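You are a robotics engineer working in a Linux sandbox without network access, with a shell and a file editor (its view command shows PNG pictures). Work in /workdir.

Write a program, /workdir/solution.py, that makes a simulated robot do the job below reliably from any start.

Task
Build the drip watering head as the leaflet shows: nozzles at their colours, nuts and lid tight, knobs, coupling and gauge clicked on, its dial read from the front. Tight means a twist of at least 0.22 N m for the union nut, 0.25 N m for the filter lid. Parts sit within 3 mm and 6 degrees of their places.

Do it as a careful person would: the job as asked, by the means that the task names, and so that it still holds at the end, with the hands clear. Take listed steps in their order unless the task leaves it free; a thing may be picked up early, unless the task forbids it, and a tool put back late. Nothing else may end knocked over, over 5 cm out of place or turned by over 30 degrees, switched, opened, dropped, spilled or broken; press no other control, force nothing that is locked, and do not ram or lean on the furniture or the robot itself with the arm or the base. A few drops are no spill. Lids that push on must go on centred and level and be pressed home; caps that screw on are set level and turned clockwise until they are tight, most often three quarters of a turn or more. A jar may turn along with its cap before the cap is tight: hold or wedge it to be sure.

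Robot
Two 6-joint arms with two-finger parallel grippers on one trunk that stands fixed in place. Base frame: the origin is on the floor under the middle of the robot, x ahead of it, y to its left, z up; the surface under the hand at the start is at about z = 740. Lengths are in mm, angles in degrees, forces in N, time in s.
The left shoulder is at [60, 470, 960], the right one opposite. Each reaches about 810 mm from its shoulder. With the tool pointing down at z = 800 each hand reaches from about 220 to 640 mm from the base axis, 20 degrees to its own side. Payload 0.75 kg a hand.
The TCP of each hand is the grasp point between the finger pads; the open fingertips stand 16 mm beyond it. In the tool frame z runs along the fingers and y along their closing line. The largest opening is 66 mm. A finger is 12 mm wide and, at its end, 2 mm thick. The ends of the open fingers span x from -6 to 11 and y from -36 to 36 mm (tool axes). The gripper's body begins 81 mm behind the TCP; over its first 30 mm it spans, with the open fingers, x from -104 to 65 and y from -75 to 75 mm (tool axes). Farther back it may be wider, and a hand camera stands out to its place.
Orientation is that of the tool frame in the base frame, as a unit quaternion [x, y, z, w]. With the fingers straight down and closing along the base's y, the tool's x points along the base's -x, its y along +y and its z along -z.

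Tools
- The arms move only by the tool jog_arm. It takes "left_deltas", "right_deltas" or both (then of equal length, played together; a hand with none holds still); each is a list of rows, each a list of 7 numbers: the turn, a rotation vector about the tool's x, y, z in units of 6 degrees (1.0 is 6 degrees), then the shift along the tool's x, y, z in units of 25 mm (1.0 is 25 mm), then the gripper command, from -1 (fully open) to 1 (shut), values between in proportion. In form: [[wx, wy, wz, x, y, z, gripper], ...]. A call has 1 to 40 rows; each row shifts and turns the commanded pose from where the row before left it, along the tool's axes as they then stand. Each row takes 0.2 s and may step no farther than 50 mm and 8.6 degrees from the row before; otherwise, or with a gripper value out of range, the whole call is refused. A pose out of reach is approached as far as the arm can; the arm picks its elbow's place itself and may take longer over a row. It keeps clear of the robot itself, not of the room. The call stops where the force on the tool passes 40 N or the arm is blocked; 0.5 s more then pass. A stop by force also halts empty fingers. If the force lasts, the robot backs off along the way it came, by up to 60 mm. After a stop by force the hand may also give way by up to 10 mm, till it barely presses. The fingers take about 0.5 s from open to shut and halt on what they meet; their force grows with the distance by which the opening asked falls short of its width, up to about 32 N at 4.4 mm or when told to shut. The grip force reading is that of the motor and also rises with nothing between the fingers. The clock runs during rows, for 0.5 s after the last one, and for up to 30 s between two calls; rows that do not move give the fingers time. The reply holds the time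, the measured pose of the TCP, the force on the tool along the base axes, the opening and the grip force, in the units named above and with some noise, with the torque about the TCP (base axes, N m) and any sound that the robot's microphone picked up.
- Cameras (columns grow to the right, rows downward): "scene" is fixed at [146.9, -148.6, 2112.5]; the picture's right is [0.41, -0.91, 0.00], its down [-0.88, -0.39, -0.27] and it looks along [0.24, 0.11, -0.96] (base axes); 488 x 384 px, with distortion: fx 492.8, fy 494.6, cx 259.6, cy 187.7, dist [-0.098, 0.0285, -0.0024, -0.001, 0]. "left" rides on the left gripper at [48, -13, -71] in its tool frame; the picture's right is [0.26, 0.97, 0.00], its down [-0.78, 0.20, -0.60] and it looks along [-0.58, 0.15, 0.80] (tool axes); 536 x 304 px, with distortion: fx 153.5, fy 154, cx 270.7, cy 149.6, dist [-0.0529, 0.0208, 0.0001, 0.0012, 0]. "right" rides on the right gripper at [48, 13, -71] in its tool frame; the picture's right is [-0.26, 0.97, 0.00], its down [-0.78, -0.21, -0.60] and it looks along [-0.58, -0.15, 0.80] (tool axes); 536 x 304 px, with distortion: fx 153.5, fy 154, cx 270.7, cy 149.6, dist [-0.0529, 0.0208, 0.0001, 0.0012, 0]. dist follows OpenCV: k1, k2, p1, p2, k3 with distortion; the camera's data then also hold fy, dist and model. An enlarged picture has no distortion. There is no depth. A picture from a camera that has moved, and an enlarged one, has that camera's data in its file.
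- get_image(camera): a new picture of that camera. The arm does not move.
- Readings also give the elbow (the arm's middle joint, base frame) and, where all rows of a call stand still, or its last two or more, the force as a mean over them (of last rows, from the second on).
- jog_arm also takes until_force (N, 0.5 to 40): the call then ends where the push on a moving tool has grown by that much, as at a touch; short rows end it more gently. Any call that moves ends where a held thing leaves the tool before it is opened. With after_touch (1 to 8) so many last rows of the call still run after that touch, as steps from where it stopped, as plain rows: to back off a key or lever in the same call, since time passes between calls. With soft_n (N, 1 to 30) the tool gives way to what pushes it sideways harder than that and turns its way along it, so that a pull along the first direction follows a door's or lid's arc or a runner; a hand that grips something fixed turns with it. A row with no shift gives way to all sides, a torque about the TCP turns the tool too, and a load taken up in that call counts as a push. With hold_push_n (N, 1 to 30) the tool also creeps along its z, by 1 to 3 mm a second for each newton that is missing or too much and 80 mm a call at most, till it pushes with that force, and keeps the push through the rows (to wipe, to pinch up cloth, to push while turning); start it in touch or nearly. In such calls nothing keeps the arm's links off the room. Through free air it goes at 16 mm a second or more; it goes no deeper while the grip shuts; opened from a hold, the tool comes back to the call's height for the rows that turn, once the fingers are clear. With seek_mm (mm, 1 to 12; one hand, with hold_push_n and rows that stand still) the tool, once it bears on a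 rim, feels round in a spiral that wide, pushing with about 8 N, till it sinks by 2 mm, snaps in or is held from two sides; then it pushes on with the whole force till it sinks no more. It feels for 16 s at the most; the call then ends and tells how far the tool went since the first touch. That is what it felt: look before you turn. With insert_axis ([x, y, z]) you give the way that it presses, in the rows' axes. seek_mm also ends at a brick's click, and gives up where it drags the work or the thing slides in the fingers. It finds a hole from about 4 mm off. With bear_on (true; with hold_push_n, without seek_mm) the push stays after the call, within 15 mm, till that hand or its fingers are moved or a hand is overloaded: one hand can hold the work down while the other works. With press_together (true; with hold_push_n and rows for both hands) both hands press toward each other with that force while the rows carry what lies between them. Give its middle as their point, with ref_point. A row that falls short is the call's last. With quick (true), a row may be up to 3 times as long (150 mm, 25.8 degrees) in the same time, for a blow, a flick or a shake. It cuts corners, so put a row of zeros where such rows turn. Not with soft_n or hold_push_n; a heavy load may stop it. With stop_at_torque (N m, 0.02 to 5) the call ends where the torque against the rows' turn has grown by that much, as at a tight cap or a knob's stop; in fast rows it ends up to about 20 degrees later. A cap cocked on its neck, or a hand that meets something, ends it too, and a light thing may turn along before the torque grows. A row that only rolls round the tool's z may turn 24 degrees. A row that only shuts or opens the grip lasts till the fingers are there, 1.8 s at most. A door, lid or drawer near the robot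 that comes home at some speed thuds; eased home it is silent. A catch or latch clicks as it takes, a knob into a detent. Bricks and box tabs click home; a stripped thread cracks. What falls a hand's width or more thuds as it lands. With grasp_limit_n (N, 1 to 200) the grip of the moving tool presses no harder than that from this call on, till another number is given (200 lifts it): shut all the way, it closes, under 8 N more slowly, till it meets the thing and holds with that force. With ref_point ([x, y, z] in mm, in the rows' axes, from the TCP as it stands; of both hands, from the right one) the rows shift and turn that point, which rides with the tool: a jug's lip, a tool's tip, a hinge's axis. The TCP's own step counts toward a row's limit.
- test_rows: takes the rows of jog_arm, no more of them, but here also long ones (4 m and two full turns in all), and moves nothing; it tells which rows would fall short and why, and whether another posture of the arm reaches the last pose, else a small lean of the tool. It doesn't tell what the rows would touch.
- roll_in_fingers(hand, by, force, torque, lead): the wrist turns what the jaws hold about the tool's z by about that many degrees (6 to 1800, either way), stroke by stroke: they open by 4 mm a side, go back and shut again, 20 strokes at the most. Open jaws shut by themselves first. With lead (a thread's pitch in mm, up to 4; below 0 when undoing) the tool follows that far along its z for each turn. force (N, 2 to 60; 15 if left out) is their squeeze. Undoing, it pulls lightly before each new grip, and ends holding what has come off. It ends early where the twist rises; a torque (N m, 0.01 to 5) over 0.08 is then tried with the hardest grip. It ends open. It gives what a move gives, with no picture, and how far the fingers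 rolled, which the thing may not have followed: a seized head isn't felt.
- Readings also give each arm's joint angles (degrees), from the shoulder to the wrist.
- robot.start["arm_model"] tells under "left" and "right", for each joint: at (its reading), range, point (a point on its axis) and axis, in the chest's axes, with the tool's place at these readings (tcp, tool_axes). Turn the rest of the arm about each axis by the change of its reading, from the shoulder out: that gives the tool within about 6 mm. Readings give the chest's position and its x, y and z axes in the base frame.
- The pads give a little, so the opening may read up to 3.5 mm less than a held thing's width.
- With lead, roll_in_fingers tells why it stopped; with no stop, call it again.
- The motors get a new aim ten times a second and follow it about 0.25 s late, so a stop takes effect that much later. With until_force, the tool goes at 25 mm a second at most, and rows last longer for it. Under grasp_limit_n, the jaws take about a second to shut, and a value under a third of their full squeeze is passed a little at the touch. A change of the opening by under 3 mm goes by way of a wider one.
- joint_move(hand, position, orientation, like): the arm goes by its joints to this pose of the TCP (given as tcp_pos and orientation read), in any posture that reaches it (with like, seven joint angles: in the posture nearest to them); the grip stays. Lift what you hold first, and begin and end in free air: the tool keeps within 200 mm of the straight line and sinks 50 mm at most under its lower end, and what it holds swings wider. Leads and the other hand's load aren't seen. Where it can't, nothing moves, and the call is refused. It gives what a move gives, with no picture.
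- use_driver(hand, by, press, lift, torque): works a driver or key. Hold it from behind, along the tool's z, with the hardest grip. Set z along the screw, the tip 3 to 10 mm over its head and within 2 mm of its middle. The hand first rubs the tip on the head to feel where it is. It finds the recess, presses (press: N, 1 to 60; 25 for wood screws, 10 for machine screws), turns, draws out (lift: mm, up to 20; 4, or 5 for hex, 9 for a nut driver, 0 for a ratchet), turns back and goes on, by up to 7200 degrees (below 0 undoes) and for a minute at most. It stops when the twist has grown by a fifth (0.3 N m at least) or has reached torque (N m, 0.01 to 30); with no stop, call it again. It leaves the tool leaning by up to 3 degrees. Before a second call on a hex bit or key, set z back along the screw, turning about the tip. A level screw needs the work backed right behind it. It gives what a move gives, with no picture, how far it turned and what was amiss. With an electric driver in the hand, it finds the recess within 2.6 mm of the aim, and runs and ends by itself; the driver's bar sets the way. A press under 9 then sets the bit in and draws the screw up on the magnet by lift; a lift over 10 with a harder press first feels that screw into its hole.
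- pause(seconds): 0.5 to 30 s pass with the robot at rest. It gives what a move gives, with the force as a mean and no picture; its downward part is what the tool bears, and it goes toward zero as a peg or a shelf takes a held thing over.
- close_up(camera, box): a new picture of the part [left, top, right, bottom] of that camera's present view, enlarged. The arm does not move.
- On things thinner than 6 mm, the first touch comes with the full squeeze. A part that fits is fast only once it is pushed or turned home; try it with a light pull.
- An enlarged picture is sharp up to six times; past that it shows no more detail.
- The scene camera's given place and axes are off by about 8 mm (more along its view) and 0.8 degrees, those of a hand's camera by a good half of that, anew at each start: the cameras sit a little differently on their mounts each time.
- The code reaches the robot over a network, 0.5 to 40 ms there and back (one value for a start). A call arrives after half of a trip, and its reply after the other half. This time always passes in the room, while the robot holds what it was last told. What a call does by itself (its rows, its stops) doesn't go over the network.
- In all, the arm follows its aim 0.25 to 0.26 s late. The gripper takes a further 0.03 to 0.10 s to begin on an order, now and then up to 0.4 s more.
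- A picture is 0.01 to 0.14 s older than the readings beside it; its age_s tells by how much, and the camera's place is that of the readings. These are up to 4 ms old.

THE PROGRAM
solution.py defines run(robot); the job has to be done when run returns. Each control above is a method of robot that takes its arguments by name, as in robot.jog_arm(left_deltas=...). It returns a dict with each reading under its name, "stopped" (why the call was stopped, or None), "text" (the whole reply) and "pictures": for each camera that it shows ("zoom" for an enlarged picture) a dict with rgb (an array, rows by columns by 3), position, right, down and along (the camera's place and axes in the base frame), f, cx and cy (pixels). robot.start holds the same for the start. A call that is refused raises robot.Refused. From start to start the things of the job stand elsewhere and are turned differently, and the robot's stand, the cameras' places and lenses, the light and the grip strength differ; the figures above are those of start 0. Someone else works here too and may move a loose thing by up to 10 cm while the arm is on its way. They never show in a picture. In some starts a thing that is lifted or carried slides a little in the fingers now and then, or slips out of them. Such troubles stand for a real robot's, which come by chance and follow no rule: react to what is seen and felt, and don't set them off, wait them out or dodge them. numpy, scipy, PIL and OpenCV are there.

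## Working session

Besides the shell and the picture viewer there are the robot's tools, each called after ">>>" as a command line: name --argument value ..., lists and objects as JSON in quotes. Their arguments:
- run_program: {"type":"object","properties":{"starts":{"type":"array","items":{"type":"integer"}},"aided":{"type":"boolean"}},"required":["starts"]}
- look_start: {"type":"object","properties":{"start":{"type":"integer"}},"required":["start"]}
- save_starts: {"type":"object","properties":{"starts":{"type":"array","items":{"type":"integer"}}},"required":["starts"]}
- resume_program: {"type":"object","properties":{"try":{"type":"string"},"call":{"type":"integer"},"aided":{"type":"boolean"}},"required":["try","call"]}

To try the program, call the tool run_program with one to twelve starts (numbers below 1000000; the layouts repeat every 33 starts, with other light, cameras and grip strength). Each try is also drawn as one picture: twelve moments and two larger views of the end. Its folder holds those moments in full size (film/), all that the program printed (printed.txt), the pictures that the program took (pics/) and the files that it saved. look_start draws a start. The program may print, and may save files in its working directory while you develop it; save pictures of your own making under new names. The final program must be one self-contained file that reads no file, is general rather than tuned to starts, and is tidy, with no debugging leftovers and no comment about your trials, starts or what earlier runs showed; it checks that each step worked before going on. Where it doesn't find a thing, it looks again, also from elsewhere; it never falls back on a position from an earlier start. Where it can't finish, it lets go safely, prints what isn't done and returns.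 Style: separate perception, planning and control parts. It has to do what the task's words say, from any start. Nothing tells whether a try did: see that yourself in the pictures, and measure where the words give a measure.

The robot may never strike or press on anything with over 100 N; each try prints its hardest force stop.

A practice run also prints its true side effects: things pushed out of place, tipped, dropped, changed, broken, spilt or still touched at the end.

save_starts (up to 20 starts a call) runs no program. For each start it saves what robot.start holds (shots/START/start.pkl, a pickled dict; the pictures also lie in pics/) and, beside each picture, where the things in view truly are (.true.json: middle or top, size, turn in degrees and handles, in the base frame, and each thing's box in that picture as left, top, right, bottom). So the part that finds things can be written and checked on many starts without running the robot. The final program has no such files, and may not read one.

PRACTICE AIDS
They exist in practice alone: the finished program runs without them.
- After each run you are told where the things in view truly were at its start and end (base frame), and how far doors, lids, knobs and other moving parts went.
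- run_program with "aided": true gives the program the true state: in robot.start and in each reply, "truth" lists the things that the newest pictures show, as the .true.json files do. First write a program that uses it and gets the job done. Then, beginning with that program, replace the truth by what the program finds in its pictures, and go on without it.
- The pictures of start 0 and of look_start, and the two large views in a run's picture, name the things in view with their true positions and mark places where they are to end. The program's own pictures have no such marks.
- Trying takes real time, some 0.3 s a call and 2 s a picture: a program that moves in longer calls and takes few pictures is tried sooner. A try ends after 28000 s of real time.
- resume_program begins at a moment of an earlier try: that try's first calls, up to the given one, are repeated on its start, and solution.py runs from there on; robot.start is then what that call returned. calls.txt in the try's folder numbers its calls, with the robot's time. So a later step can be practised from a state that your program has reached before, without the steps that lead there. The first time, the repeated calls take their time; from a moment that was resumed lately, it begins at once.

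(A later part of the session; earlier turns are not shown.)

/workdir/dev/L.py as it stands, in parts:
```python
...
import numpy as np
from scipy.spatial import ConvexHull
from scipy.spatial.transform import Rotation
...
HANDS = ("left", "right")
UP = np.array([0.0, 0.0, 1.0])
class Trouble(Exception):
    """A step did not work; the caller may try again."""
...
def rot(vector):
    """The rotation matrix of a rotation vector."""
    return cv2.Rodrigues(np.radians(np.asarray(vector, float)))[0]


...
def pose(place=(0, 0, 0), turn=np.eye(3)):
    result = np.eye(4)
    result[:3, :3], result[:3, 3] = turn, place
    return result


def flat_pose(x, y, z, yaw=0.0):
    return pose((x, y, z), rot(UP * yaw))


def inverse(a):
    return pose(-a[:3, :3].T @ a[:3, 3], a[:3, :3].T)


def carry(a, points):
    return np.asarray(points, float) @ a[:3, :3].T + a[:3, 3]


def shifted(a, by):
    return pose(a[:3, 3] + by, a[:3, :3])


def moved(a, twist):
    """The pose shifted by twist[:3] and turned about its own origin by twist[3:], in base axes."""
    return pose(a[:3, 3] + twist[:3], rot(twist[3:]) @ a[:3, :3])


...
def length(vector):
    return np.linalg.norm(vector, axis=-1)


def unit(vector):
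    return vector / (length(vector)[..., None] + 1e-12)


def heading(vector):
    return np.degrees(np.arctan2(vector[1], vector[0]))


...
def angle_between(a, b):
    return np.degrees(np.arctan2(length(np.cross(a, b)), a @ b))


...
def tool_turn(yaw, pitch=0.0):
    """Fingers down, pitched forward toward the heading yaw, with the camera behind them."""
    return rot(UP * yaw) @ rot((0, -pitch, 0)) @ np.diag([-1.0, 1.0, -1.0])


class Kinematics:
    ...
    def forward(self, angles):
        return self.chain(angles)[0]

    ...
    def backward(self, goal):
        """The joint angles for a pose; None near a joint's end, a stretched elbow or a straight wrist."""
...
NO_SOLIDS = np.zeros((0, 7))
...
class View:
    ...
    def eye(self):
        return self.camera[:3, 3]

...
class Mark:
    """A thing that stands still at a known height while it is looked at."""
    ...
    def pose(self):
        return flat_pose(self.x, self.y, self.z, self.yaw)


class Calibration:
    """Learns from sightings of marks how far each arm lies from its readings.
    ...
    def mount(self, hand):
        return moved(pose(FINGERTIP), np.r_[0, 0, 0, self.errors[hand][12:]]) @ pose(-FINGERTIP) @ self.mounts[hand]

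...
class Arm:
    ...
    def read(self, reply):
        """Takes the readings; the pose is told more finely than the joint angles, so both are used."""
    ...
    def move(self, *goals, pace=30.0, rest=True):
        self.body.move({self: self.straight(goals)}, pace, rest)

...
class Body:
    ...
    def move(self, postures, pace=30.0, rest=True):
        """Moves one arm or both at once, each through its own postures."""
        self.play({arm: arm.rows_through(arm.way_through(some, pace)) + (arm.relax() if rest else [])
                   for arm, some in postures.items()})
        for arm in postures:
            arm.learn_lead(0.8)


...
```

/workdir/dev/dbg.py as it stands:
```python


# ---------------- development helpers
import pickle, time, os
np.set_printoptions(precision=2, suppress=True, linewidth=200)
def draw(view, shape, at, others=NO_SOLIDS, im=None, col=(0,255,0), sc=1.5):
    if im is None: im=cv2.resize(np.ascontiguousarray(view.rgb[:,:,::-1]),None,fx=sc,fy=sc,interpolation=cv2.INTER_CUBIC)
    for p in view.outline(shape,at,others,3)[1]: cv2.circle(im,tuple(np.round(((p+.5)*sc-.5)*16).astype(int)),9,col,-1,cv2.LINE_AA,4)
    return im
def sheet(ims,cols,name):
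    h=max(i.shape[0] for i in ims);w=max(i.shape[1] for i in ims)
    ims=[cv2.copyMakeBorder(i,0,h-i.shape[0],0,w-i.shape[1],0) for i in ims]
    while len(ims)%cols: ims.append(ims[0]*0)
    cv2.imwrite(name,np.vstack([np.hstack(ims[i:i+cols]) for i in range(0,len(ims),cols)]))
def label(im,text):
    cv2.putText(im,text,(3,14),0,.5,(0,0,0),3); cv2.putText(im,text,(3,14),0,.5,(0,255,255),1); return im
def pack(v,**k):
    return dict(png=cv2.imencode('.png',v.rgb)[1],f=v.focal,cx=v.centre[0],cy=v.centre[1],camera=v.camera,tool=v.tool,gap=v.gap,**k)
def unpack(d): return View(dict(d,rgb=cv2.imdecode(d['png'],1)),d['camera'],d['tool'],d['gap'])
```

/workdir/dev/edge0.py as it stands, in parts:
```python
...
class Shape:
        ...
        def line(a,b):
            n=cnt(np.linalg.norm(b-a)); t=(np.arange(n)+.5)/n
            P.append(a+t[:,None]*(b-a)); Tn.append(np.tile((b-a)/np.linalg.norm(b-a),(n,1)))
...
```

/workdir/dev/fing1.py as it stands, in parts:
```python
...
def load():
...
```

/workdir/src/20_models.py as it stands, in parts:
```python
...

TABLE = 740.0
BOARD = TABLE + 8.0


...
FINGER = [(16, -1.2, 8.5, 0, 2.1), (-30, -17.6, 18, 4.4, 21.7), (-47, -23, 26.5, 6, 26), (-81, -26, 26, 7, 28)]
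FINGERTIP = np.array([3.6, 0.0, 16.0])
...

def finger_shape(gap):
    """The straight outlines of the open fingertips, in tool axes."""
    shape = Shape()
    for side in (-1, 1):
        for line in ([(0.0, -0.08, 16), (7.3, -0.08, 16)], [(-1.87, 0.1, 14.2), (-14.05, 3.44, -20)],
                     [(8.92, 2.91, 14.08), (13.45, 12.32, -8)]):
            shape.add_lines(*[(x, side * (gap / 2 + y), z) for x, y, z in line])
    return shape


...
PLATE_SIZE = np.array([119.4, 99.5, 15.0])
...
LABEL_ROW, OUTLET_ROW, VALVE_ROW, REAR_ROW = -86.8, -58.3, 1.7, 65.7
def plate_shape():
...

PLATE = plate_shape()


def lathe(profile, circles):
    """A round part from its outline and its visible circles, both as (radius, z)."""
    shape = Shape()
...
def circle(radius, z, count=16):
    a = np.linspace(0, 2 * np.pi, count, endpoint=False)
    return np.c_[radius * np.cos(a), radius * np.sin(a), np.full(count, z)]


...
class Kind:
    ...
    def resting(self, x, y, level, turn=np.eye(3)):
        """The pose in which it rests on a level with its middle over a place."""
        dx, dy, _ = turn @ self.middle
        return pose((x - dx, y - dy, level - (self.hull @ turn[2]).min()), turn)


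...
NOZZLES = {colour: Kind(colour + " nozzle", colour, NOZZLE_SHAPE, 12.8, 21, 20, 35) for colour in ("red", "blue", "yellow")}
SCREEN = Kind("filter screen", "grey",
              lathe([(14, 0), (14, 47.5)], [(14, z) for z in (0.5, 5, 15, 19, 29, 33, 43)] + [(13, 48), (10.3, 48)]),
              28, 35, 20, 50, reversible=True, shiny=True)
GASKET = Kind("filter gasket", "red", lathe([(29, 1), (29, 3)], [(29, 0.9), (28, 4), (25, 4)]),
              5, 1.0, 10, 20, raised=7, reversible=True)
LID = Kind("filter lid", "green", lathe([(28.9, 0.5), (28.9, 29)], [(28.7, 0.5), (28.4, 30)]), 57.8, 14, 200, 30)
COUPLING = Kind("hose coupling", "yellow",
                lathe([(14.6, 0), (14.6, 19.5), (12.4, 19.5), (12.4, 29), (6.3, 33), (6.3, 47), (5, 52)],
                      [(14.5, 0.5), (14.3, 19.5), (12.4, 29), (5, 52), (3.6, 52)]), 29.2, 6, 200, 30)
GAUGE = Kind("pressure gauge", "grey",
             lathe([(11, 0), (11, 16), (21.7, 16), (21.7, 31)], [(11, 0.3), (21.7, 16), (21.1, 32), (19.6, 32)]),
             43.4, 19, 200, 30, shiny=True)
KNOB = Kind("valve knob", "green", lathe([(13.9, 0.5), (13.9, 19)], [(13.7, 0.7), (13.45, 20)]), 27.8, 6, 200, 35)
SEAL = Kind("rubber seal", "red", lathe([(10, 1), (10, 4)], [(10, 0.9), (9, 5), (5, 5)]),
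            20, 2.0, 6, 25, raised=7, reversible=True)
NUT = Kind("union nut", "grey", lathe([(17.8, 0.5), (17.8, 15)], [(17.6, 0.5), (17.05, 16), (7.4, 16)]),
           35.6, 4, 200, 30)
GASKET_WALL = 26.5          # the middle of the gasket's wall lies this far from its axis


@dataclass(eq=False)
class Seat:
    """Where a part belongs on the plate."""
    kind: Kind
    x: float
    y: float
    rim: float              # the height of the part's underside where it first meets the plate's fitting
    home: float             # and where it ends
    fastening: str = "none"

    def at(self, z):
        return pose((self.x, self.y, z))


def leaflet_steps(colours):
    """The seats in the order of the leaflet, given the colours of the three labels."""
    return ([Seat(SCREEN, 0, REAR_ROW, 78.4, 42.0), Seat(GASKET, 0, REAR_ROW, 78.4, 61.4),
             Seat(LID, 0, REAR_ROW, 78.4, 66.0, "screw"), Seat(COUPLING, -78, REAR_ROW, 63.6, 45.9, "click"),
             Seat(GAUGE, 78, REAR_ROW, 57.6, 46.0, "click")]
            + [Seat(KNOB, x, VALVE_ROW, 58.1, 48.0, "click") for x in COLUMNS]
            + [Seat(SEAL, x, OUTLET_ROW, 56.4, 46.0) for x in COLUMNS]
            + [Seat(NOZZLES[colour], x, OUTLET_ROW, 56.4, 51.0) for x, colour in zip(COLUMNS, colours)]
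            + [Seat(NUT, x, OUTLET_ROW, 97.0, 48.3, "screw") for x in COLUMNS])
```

```bash
cd /workdir && mkdir -p old/src2 && cp src/*.py old/src2/ && python3 - <<'E'
import re
p='src/20_models.py'; s=open(p).read()
s=s.replace('''TABLE = 740.0
BOARD = TABLE + 8.0
''','''TABLE, TABLE_FRONT = 740.0, 190.0
BOARD = TABLE + 8.0
''')
s=s.replace('''def finger_shape(gap):''','''def lattice(*spans):
    """The points of a lattice, given (from, to, count) for each axis."""
    return np.array(list(itertools.product(*[np.linspace(*span) for span in spans])))


FINGER_SKIN = np.vstack([lattice((x0, x1, 5), (y0, y1, 3), (z, z, 1))
                         for z in (16, 12, 8, 3, -3, -10, -18, -27, -37, -47, -60, -72)
                         for x0, x1, y0, y1 in [[np.interp(z, *np.array(FINGER)[::-1, [0, k]].T) for k in (1, 2, 3, 4)]]])
HAND_SKIN = np.vstack([lattice((-42, 42, 7), (-75, 75, 11), (-81, -111, 2)),
                       lattice((-104, 65, 13), (-35, 35, 6), (-81, -111, 2)),
                       lattice((32, 64, 3), (-33, 33, 5), (-66, -66, 1)),
                       lattice((-45, 45, 4), (-45, 45, 4), (-140, -220, 3))])


def finger_skin(gap):
    """Points all over both fingers, in tool axes."""
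    return np.vstack([(FINGER_SKIN + (0, gap / 2, 0)) * (1, side, 1) for side in (-1, 1)])


def finger_shape(gap):''')
s=s.replace('''PLATE = plate_shape()
''','''PLATE = plate_shape()
PLATE_CORNERS = np.array([(-1, -1, 1), (1, -1, 1), (1, 1, 1), (-1, 1, 1)]) * PLATE_SIZE
PLATE_HULL = np.vstack([PLATE_CORNERS, PLATE_CORNERS * (1, 1, 0), lattice((-98, 98, 2), (-75, 95, 2), (80, 80, 1))])
PLATE_POSTS = [(x, y, r) for x, y, z0, _, _, z1, r in PLATE.cylinders if z0 == PLATE_SIZE[2] and r < 20]
''')
s=s.replace("28, 35, 20, 50, reversible=True","28, 38, 20, 35, reversible=True")
s=s.replace("5, 1.0, 10, 20, raised=7","4, 1.3, 10, 20, raised=7")
s=s.replace("20, 2.0, 6, 25, raised=7","20, 2.0, 6, 20, raised=7")
i=s.index("GASKET_WALL = ")
s=s[:i]+'''GASKET_WALL = 26.5          # the middle of the gasket's wall lies this far from its axis
RINGS = (SEAL, GASKET)
KINDS = [SCREEN, GASKET, LID, COUPLING, GAUGE, KNOB, SEAL, NUT, *NOZZLES.values()]
KITS = ((GASKET, LID, COUPLING, GAUGE), (KNOB, SEAL, NUT, *NOZZLES.values()))       # each is laid out on a board


@dataclass(eq=False)
class Part:
    kind: Kind
    pose: np.ndarray
    score: float = 1.0      # how well it was seen

    @property
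    def centre(self):
        return carry(self.pose, self.kind.middle)

    @property
    def hull(self):
        return carry(self.pose, self.kind.hull)

    @property
    def solids(self):
        return self.kind.shape.solids(self.pose)

    @property
    def upright(self):
        return self.pose[2, 2] > 0.7

    def carried(self, by):
        return Part(self.kind, by @ self.pose, self.score)


@dataclass(eq=False)
class Seat:
    """Where a part belongs on the plate. The heights are those of the part's underside."""
    kind: Kind
    x: float
    y: float
    rim: float              # where it first meets the plate's fitting
    rest: float             # how far the hand takes it down
    home: float             # where it ends
    fastening: str = "none"

    def at(self, z, yaw=0.0):
        return flat_pose(self.x, self.y, z, yaw)


def leaflet_steps(colours):
    """The seats in the order of the leaflet, given the colours of the three labels."""
    return ([Seat(SCREEN, 0, REAR_ROW, 78.4, 42.0, 42.0), Seat(GASKET, 0, REAR_ROW, 78.4, 77.4, 61.4),
             Seat(LID, 0, REAR_ROW, 78.4, 75.0, 66.0, "screw"), Seat(COUPLING, -78, REAR_ROW, 63.6, 45.5, 45.9, "click"),
             Seat(GAUGE, 78, REAR_ROW, 57.6, 45.5, 46.0, "click")]
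            + [Seat(KNOB, x, VALVE_ROW, 58.1, 47.3, 48.0, "click") for x in COLUMNS]
            + [Seat(SEAL, x, OUTLET_ROW, 56.4, 54.6, 46.0) for x in COLUMNS]
            + [Seat(NOZZLES[colour], x, OUTLET_ROW, 56.4, 51.0, 51.0) for x, colour in zip(COLUMNS, colours)]
            + [Seat(NUT, x, OUTLET_ROW, 97.0, 54.5, 48.3, "screw") for x in COLUMNS])
'''
open(p,'w').write(s)
E
cat > src/50_planning.py <<'E'


# ======================================================================================
# Planning
# ======================================================================================

@dataclass
class Bench:
    """What is known of the things on the table."""
    plate: Mark = None
    loose: list = field(default_factory=list)       # parts that lie about
    seated: list = field(default_factory=list)      # seats that have their parts
    boards: list = field(default_factory=list)      # the near and far corners of boxes that hold the boards
    back: float = 700.0                             # from here on the leaflet may lean

    def mounted(self):
        return [Part(seat.kind, self.plate.pose @ seat.at(seat.home)) for seat in self.seated]

    def solids(self, without=None):
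        """The cylinders that the parts fill."""
        return np.vstack([NO_SOLIDS] + [part.solids for part in self.loose + self.mounted() if part is not without])

    def outline_boards(self):
        for kit in KITS:
            hulls = [part.hull[:, :2] for part in self.loose if part.kind in kit and part.score > 0.6]
            if hulls:
                self.boards.append((np.vstack(hulls).min(0) - (40, 55), np.vstack(hulls).max(0) + (40, 55)))
        self.back = max([carry(self.plate.pose, PLATE_CORNERS)[:, 0].max() + 30] + [high[0] for _, high in self.boards])

    def board_overlap(self, points):
        """How deep level points reach into the boxes of the boards."""
        return max([-1e3] + [np.minimum(points - low, high - points).min(-1).max() for low, high in self.boards])


class Room:
    """How high things stand over each spot of the table, for things grown sideways by several margins."""

    CELL, COLUMNS, ROWS = 2.0, 550, 800

    def __init__(self, bench, without=None):
        solids = bench.solids(without)
        if bench.plate:
            solids = np.vstack([solids, PLATE.solids(bench.plate.pose)])
        lean = length(unit(solids[:, 3:6] - solids[:, :3])[:, :2])
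        tops = solids[:, [2, 5]].max(1) + lean * solids[:, 6]
        self.heights = {}
        for margin in (2, 7, 16):
            leaflet = 2 * (np.arange(self.COLUMNS) * self.CELL + margin - bench.back).clip(min=0)
            heights = self.heights[margin] = np.tile(np.float32(TABLE + leaflet), (self.ROWS, 1))
            for low, high in bench.boards if margin > 2 else ():
                cv2.rectangle(heights, *self.cells([low, high]).tolist(), BOARD, -1)
            if bench.plate:
                slab = carry(bench.plate.pose, PLATE_CORNERS + margin * np.sign(PLATE_CORNERS))
                cv2.fillConvexPoly(heights, self.cells(slab), TABLE + PLATE_SIZE[2])
            for k in tops.argsort():
                width = round(2 * (solids[k, 6] + margin) / self.CELL)
                cv2.line(heights, *self.cells([solids[k, :3], solids[k, 3:6]]).tolist(), tops[k], width)

    def cells(self, points):
        cells = np.asarray(points)[:, :2] / self.CELL + (0.5, self.ROWS / 2 + 0.5)
        return cells.clip(0, (self.COLUMNS - 1, self.ROWS - 1)).astype(np.int32)

    def clearance(self, points, margin):
        """How far the points stay above all things."""
        columns, rows = self.cells(points).T
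        return (points[:, 2] - self.heights[margin][rows, columns]).min()

    def cost(self, chain, tool, gap):
        """How awkward a pose of a hand is: infinite where it is out of reach or touches something."""
        span = chain.span(tool)
        if tool[2, 2] > -0.55 or span > chain.REACH - 8:
            return np.inf
        fingers, hand = carry(tool, finger_skin(gap)), carry(tool, HAND_SKIN)
        if self.clearance(fingers, 2) < 0 or self.clearance(hand, 7) < 4:
            return np.inf
        crowding = max(0, -self.clearance(fingers, 7) - 8) + max(0, 20 - self.clearance(hand, 16))
        return reach_cost(chain, tool) + 0.12 * crowding

    def way(self, chain, start, goal, skin):
        """Postures that lift a hand, take it across over all things and lower it into the goal."""
        for level in np.arange(min(start[2, 3], goal[2, 3]), TABLE + 260, 15) if goal[2, 3] < TABLE + 260 else [0]:
            ends = [drawn_in(chain, shifted(tool, UP * max(0, level - tool[2, 3]))) for tool in (start, goal)]
            across = np.vstack([carry(chain.forward(angles), skin) for angles in np.linspace(*ends, 16)])
            if across[:, 2].min() > BOARD + 60 and self.clearance(across, 16) > 18:
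                break
        steep = [drawn_in(chain, shifted(tool, UP * np.clip(level - tool[2, 3], 0, 20))) for tool in (start, goal)]
        return [steep[0], *ends, steep[1], drawn_in(chain, goal)]


def reach_cost(chain, tool):
    angles, span = chain.backward(tool), chain.span(tool)
    if angles is None:
        return np.inf
    lean = angle_between(tool[:3, 2], -UP)
    return ((max(0, span - 555) / 15) ** 2 + (max(0, 300 - span) / 40) ** 2 + (lean / 22) ** 2
            + (angles[3] / 45) ** 2 + (angles[5] / 140) ** 2 + (max(0, abs(angles[5]) - 150) / 6) ** 2)


def drawn_in(chain, tool):
    """The posture for a pose, or for the nearest one toward the shoulder that is within reach."""
    inward = unit((chain.shoulder - tool[:3, 3]) * (1, 1, 0))
    for way, tilt in itertools.product(range(0, 120, 6), (0, 4, -4)):
        angles = chain.backward(moved(tool, np.r_[way * inward, tilt * np.cross(UP, inward)]))
        if angles is not None:
            return angles
    raise Trouble(f"no posture near {tool[:3, 3].round()}")


def parking(chain):
    side = np.sign(chain.shoulder[1])
    return pose((300, 400 * side, TABLE + 240), tool_turn(-15 * side))


def viewpoint(chain, mount, target, distance, pitch=0, turn=0):
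    """A pose in which the hand's camera sees a target from a distance, clear of the fingers."""
    sight = unit(np.r_[-0.18 * unit(mount[:2, 3]), 1])
    for less, lean in itertools.product((1, 0.8, 0.6), range(pitch, 56, 5)):
        axes = tool_turn(heading(target - chain.shoulder) + turn, lean)
        tool = pose(target - axes @ (mount[:3, 3] + less * distance * sight), axes)
        if tool[2, 3] > TABLE + 140 and chain.span(tool) < chain.REACH - 8 and chain.backward(tool) is not None:
            return tool
    raise Trouble(f"no view of {np.round(target)}")


# --- Taking a part from one place to another ------------------------------------------

PAD = FINGERTIP - (0, 0, 3)
YAWS = np.arange(0, 360, 15)


@dataclass
class Transfer:
    cost: float = np.inf
    hand: str = None
    hold: np.ndarray = None     # the part's pose in the tool's frame
    source: np.ndarray = None   # the part's pose where it is taken, turned about its axis to suit the hand
    target: np.ndarray = None   # and where it is put


def cheapest(transfers):
    return min(transfers, key=lambda transfer: transfer.cost, default=Transfer())


def opening(kind):
    return 9 if kind is GASKET else min(66, kind.grip_width + 18)


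def holds(kind, pitches):
    """Poses that a part may have in the hand. The gasket is taken by its wall."""
    for pitch, side in itertools.product(pitches, (-1, 1) if kind is GASKET else (0,)):
        axes = tool_turn(0, pitch)
        yield inverse(pose((0, side * (GASKET_WALL + 0.8), kind.grip_height + 3) - axes @ PAD, axes))


def like_poses(part):
    """The poses that look like a part's own, and in which level jaws can close on it."""
    if part.upright:
        return [part.pose @ flat_pose(0, 0, 0, yaw) for yaw in YAWS]
    if part.pose[2, 2] < -0.7:
        return [part.pose @ flat_pose(0, 0, 0, yaw) for yaw in YAWS]
    level = part.pose @ flat_pose(0, 0, 0, heading(part.pose[2]))
    ends = [level] + [level @ pose(2 * part.kind.middle, rot((0, 180, 0)))] * part.kind.reversible
    return [end @ flat_pose(0, 0, 0, yaw) for end in ends for yaw in (0, 180)]


class Planner:
    """Chooses the hand, the grip and the places for each move."""

    EASY = 12.0         # a transfer that costs less needs no stop on the way
    STOP = 6.0          # the cost of a stop on the way

    def __init__(self, bench, chains):
        self.bench, self.chains = bench, chains

    def transfer(self, room, part, targets, pitches, matched=False):
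        """The easiest way to bring a part into one of the target poses; if matched, into the one of its own turn."""
        sources, gap, best = like_poses(part), opening(part.kind), Transfer()
        for (hand, chain), hold in itertools.product(self.chains.items(), holds(part.kind, pitches)):
            tools = [source @ inverse(hold) for source in sources]
            lowness = 0.5 * (max(tool[2, 3] for tool in tools) - np.array(tools)[:, 2, 3]) * (part.kind is GASKET)
            take = [room.cost(chain, tool, gap) for tool in tools] + lowness
            if take.min() < best.cost:
                put = np.array([room.cost(chain, target @ inverse(hold), gap - 8) for target in targets])
                i, k = [(take + put).argmin()] * 2 if matched else (take.argmin(), put.argmin())
                best = cheapest([best, Transfer(take[i] + put[k], hand, hold, sources[i], targets[k])])
        return best

    def to_seat(self, part, seat, room=None):
        if not part.upright:
            return Transfer()
        targets = [self.bench.plate.pose @ seat.at(seat.rest + 4, yaw) for yaw in YAWS]
        pitches = range(0, int(part.kind.steepest) + 1, 5)
        return self.transfer(room or Room(self.bench, part), part, targets, pitches, matched=part.kind is GAUGE)

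    def free_spots(self, room, part, keep_out):
        """Places on the bare table, far enough from all things, the handiest first."""
        spots, around = [], np.vstack([circle(part.kind.radius + r, TABLE + 1, 24) for r in (-8, 10, 28)])
        for spot in lattice((255, 575, 9), (-440, 440, 23), (0, 0, 1)):
            outside = keep_out is None or cv2.pointPolygonTest(keep_out, tuple(spot[:2]), True) < -70
            if outside and room.clearance(around + spot, 7) > 0:
                spots.append(spot)
        chosen = []
        reaches = np.array([[length((spot - chain.shoulder)[:2]) for chain in self.chains.values()] for spot in spots])
        for unease in (abs(reaches[:, 0] - 400), abs(reaches[:, 1] - 400), reaches.max(1) / 2) if spots else ():
            unease = unease + 0.15 * length(np.array(spots)[:, :2] - part.centre[:2])
            chosen += [k for k in unease.argsort()[:2] if k not in chosen]
        return [spots[k] for k in chosen]

    def to_table(self, part, seat=None, keep_out=None):
        """The easiest way to set a part on the table, upright if that can be done, and then handy for its seat."""
        room, kind = Room(self.bench, part), part.kind
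        pitches = range(0, 46, 5) if part.upright else range(-180, 180, 5)
        spots = self.free_spots(room, part, keep_out)
        for lean in (0,) if part.upright else (0, 90):
            transfers = []
            for x, y, _ in spots:
                targets = [kind.resting(x, y, TABLE, rot(UP * yaw) @ rot((0, way * lean, 0)))
                           for yaw in YAWS for way in ((1, -1) if lean else (1,))]
                transfer = self.transfer(room, part, targets, pitches)
                if transfer.cost < np.inf and seat and not lean:
                    transfer.cost += min(self.to_seat(Part(kind, transfer.target), seat, room).cost, 40)
                transfers.append(transfer)
            if cheapest(transfers).cost < np.inf:
                break
        return cheapest(transfers)

    def next_move(self, part, seat):
        """A transfer that brings a part nearer to its seat, and whether it ends there."""
        direct = self.to_seat(part, seat)
        if direct.cost > self.EASY:
            staged = self.to_table(part, seat)
            if staged.cost + self.STOP < direct.cost:
                return staged, False
        if direct.cost == np.inf:
            raise Trouble(f"no way to take the {part.kind.name} at {part.centre.round()}")
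        return direct, True

    def with_hold(self, hand, load, targets):
        """The easiest of the target poses for a part that is in the hand already."""
        room, chain = Room(self.bench), self.chains[hand]
        best = cheapest(Transfer(room.cost(chain, target @ inverse(load.pose), load.kind.grip_width + 8), target=target)
                        for target in targets)
        return best.target if best.cost < np.inf else None

    def screwing(self, seat):
        """The hand that turns a nut or a lid."""
        place = carry(self.bench.plate.pose, (seat.x, seat.y, 0))
        return min(self.chains, key=lambda hand: length(place - self.chains[hand].shoulder))

    # --- Bringing the plate within reach ----------------------------------------------

    def plate_cost(self, plate, seats):
        """How awkward the work that is left would be with the plate in a pose."""
        corners = carry(plate, PLATE_CORNERS)[:, :2]
        border = np.linspace(corners, np.roll(corners, 1, 0), 12).reshape(-1, 2)
        cost = 0.4 * max(0, TABLE_FRONT + 8 - corners[:, 0].min()) + 0.3 * max(0, self.bench.board_overlap(border))
        for seat in seats:
            place = carry(plate, (seat.x, seat.y, 0))
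            reaches = {hand: length((place - chain.shoulder)[:2]) for hand, chain in self.chains.items()}
            sides = [np.sign(part.centre[1]) for part in self.bench.loose if part.kind is seat.kind]
            pitch = max(0, reaches["left" if sum(sides) > 0 else "right"] - 560) / 3.4
            cost += min((pitch / 22) ** 2 + 0.5 * max(0, pitch - seat.kind.steepest), 5)
            if seat.fastening == "screw":
                cost += (max(0, min(reaches.values()) - 555) / 10) ** 2
        return cost

    def plate_goal(self, seats):
        """The shift that brings the plate where it is best worked on, or None if it stands well enough."""
        plate = self.bench.plate.pose
        shifts = lattice((270, 450, 19), (-120, 120, 25), (TABLE, TABLE, 1)) - plate[:3, 3]
        costs = np.array([self.plate_cost(shifted(plate, shift), seats) for shift in shifts]) + 0.01 * length(shifts)
        turned = [carry(plate, (seat.x, seat.y, 0)) for seat in seats if seat.fastening == "screw"]
        reached = all(min(length((place - c.shoulder)[:2]) for c in self.chains.values()) < 579 for place in turned)
        return None if reached and self.plate_cost(plate, seats) < costs.min() + 5 else shifts[costs.argmin()]

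    def swept(self, shift):
        """The level outline of the plate's way."""
        corners = carry(self.bench.plate.pose, PLATE_CORNERS)
        return cv2.convexHull(np.vstack([corners, corners + shift, corners + shift * (1, 0, 0)])[:, :2].astype(np.float32))

    def next_stroke(self, shift):
        """The first part of a shift of the plate: it is drawn out between the boards before it goes sideways."""
        corners = carry(self.bench.plate.pose, PLATE_CORNERS)[:, :2]
        border = np.linspace(corners, np.roll(corners, 1, 0), 24).reshape(-1, 2)
        overlaps = [self.bench.board_overlap(border + share * shift[:2]) for share in np.linspace(0, 1, 12)]
        if max(overlaps) > max(overlaps[0], overlaps[-1], 0) + 4 and abs(shift[0]) > 15:
            shift = shift * (1, 0, 0)
        return shift / np.ceil(length(shift) / 150)

    def pulling_grips(self, shift):
        """For each hand a pose and an opening at one of the plate's posts, from which both can shift it."""
        room, plate, options = Room(self.bench), self.bench.plate.pose, {hand: [] for hand in HANDS}
        for (hand, chain), (x, y, radius) in itertools.product(self.chains.items(), PLATE_POSTS):
            grips, gap = [], 2 * radius + 15
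            for (z, shallow), pitch, turn in itertools.product(((26, 0), (33, 0.7), (41, 4)), (5, 15, 25, 35, 42),
                                                               range(-45, 46, 15)):
                post = carry(plate, (x, y, z))
                axes = tool_turn(heading(post - chain.shoulder) + turn, pitch)
                tool = pose(post - axes @ FINGERTIP, axes)
                cost = room.cost(chain, tool, gap)
                if cost < np.inf:
                    cost += 0.5 * reach_cost(chain, shifted(tool, shift)) + shallow - 0.7 * (pitch / 22) ** 2
                    grips.append((cost, tool, gap))
            options[hand] += sorted(grips, key=lambda grip: grip[0])[:12]
        pairs = [(a[0] + b[0] + 2 * self.pull_softness((a[1], b[1]), shift), a, b)
                 for a, b in itertools.product(*options.values()) if length((a[1] - b[1])[:3, 3]) > 100]
        for cost, *grips in sorted(pairs, key=lambda pair: pair[0]):
            left, right = (carry(tool, np.vstack([HAND_SKIN, finger_skin(gap)[::5]])) for _, tool, gap in grips)
            if cost < np.inf and cdist(left, right).min() > 28:
                return {hand: grip[1:] for hand, grip in zip(HANDS, grips)}
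        raise Trouble("the hands cannot both get hold of the plate")

    def pull_softness(self, tools, shift):
        """The mm per N by which two arms give when they pull the plate: each is stiff only toward its shoulder."""
        stiffness = np.zeros((3, 3))
        for tool, chain in zip(tools, self.chains.values()):
            lever, out = (carry(tool, FINGERTIP) - self.bench.plate.pose[:3, 3])[:2], unit((tool[:3, 3] - chain.shoulder)[:2])
            wrench = np.vstack([np.eye(2), (-lever[1], lever[0])])
            stiffness += wrench @ (np.eye(2) / 11 + np.outer(out, out) / 1.7) @ wrench.T
        pull = np.r_[unit(shift[:2]), 0]
        return pull @ np.linalg.solve(stiffness, pull)
E
sed -i 's/^from scipy.spatial import ConvexHull/from scipy.spatial import ConvexHull\nfrom scipy.spatial.distance import cdist/' src/10_geometry.py
cat > dev/p1.py <<'E'
"""offline planning test on the 33 layouts"""
import sys,glob,json; sys.path.insert(0,'dev')
from L import *
def layout(s):
    seen={}
    for f in glob.glob('shots/%d/pics/*.true.json'%s):
        d=json.load(open(f)); d=d if isinstance(d,list) else d.get('things',d)
        for t in d: seen[(t['name'],*t['centre'])]=t
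    b=Bench(); K={k.name:k for k in KINDS}; rng=np.random.default_rng(s)
    for t in seen.values():
        x,y,z=t['centre']
        if 'plate' in t['name']: b.plate=Mark(x,y,740,t['yaw']); continue
        k=K[t['name']]
        if t['tilt']>45: b.loose.append(Part(k,k.resting(x,y,t['foot_top_z'][0],rot(UP*{8:0,16:60}[s])@rot((0,90,0)))))
        else: b.loose.append(Part(k,flat_pose(x,y,t['foot_top_z'][0])))
        if k is LID:
            b.loose.append(Part(COUPLING,flat_pose(x,y-95,748))); b.loose.append(Part(GAUGE,flat_pose(x+88,y-45,748,rng.uniform(0,360))))
    b.outline_boards(); st=pickle.load(open('shots/%d/start.pkl'%s,'rb'))
    return b,Planner(b,Calibration(st).arms)
def desc(t): 
    R=inverse(t.hold); return '%s%d'%(t.hand[0],round(np.degrees(np.arctan2(R[0,2],-R[2,2]))))
if __name__=='__main__':
  for s in map(int,sys.argv[1:]):
    b,p=layout(s); seats=leaflet_steps(list(NOZZLES)); t0=time.time(); out=[]
    for n in range(5):
        sh=p.plate_goal(seats)
        if sh is None: break
        hull=p.swept(sh)
        for part in list(b.loose):
            if cv2.pointPolygonTest(hull,tuple(part.centre[:2]),True)>-part.kind.radius-15:
                t=p.to_table(part,None,hull); out.append('clear %s %s→%s %.1f'%(part.kind.name,part.centre[:2].round(),t.target[:2,3].round(),t.cost)); part.pose=t.target
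        st=p.next_stroke(sh)
        try:
            g=p.pulling_grips(st); out.append('drag %s %s soft %.1f'%(st[:2].round(),[(carry(inverse(b.plate.pose)@x[0],FINGERTIP).round().astype(int).tolist(),round(angle_between(x[0][:3,2],-UP))) for x in g.values()],p.pull_softness([x[0] for x in g.values()],st)))
        except Trouble as e: out.append(str(e))
        b.plate.x+=st[0]; b.plate.y+=st[1]
    print(s,'plate',b.plate.pose[:2,3],b.plate.yaw,'cost %.1f'%p.plate_cost(b.plate.pose,seats),'%.1fs'%(time.time()-t0)); print('   '+'\n   '.join(out)); out=[]; t0=time.time()
    for seat in seats:
        c=[q for q in b.loose if q.kind is seat.kind]
        if not c: continue
        part=min(c,key=lambda q:length(q.centre-p.chains['left'].shoulder)); txt=seat.kind.name.split()[-1]
        for n in range(4):
            try: t,done=p.next_move(part,seat)
            except Trouble as e: txt+=' FAIL'; break
            txt+=' %s:%.0f%s'%(desc(t),t.cost,'' if done else '→%s%s'%(t.target[:2,3].round(),'' if t.target[2,2]>.7 else 'L')); part.pose=t.target
            if done: break
        b.loose.remove(part); b.seated.append(seat); out.append(txt)
    print('   '+' | '.join(out),'%.1fs'%(time.time()-t0))
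E
export OMP_NUM_THREADS=1 OPENBLAS_NUM_THREADS=1; cat src/*.py dev/dbg.py > dev/L.py; python3 dev/p1.py 0 1 8 16 6
```

```text
0 plate [300.  40.] -92.0 cost 3.1 2.4s
   drag [-136.   -4.] [([-78, -58, 26], 15), ([78, -58, 33], 25)] soft 1.2
   drag [-136.   -4.] [([-78, 66, 33], 25), ([78, 66, 33], 25)] soft 1.2
   screen r10:1 | gasket r10:0 | lid r15:1 | coupling r25:6 | gauge r15:2 | knob l10:0 | knob l15:1 | knob l20:2 | seal l0:0 | seal l0:0 | seal l0:0 | nozzle l0:0 | nozzle l0:0 | nozzle l0:0 | nut l0:0 | nut l0:0 | nut l5:0 2.9s
1 plate [350.  90.] 166.0 cost 0.2 1.3s
   drag [-85.  -4.] [([-78, -58, 33], 15), ([78, 66, 33], 15)] soft 3.2
   screen r40:10→[255. -40.] l0:0 | gasket r0:0 | lid r20:2 | coupling r10:1 | gauge r30:6 | knob l20:2 | knob l25:3 | knob l25:4 | seal l0:0 | seal l0:0 | seal l0:0 | nozzle l0:0 | nozzle l0:0 | nozzle l0:0 | nut l5:0 | nut l10:0 | nut l10:0 4.3s
8 plate [300. -61.] -86.0 cost 9.4 2.6s
   drag [-124.    0.] [([-78, -58, 33], 25), ([78, -58, 33], 5)] soft 1.4
   drag [-124.    0.] [([-78, 66, 33], 15), ([78, -58, 26], 5)] soft 2.0
   screen r-70:2→[276. 132.]L r-45:11→[ 295. -240.] r0:0 | gasket r0:0 | lid r0:0 | coupling r10:0 | gauge r10:1 | knob l15:1 | knob l20:2 | knob l30:4 | seal l0:0 | seal l5:0 | seal l20:3 | nozzle l0:0 | nozzle l5:0 | nozzle l25:3 | nut l0:0 | nut l5:0 | nut l25:3 6.1s
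16 plate [340.   0.] 13.0 cost 8.5 2.7s
   drag [-89. -20.] [([78, 66, 41], 25), ([-78, -58, 33], 15)] soft 1.8
   drag [-89. -20.] [([78, 66, 33], 5), ([-78, -58, 33], 5)] soft 2.3
   screen r55:21→[ 455. -400.] r15:1 | gasket r10:1 | lid r15:1 | coupling r0:0 | gauge r15:6→[ 455. -400.] r25:5 | knob l10:0 | knob l15:1 | knob l20:2 | seal l10:0 | seal l15:1 | seal l20:2 | nozzle l10:0 | nozzle l15:1 | nozzle l20:2 | nut l10:0 | nut l15:1 | nut l20:2 6.2s
6 plate [310.  10.] -86.0 cost 1.7 4.9s
   clear filter screen [334.  84.]→[335. 280.] 0.0
   drag [-113.  -16.] [([-78, 66, 33], 25), ([78, -58, 33], 15)] soft 1.6
   drag [-113.  -16.] [([-78, 66, 33], 5), ([78, -58, 33], 5)] soft 2.2
   screen l5:0 | gasket r5:0 | lid r10:0 | coupling r20:4 | gauge r5:0 | knob l10:0 | knob l15:1 | knob l20:2 | seal l0:0 | seal l0:0 | seal l10:0 | nozzle l0:0 | nozzle l0:0 | nozzle l10:0 | nut l0:0 | nut l0:0 | nut l10:0 3.3s
```

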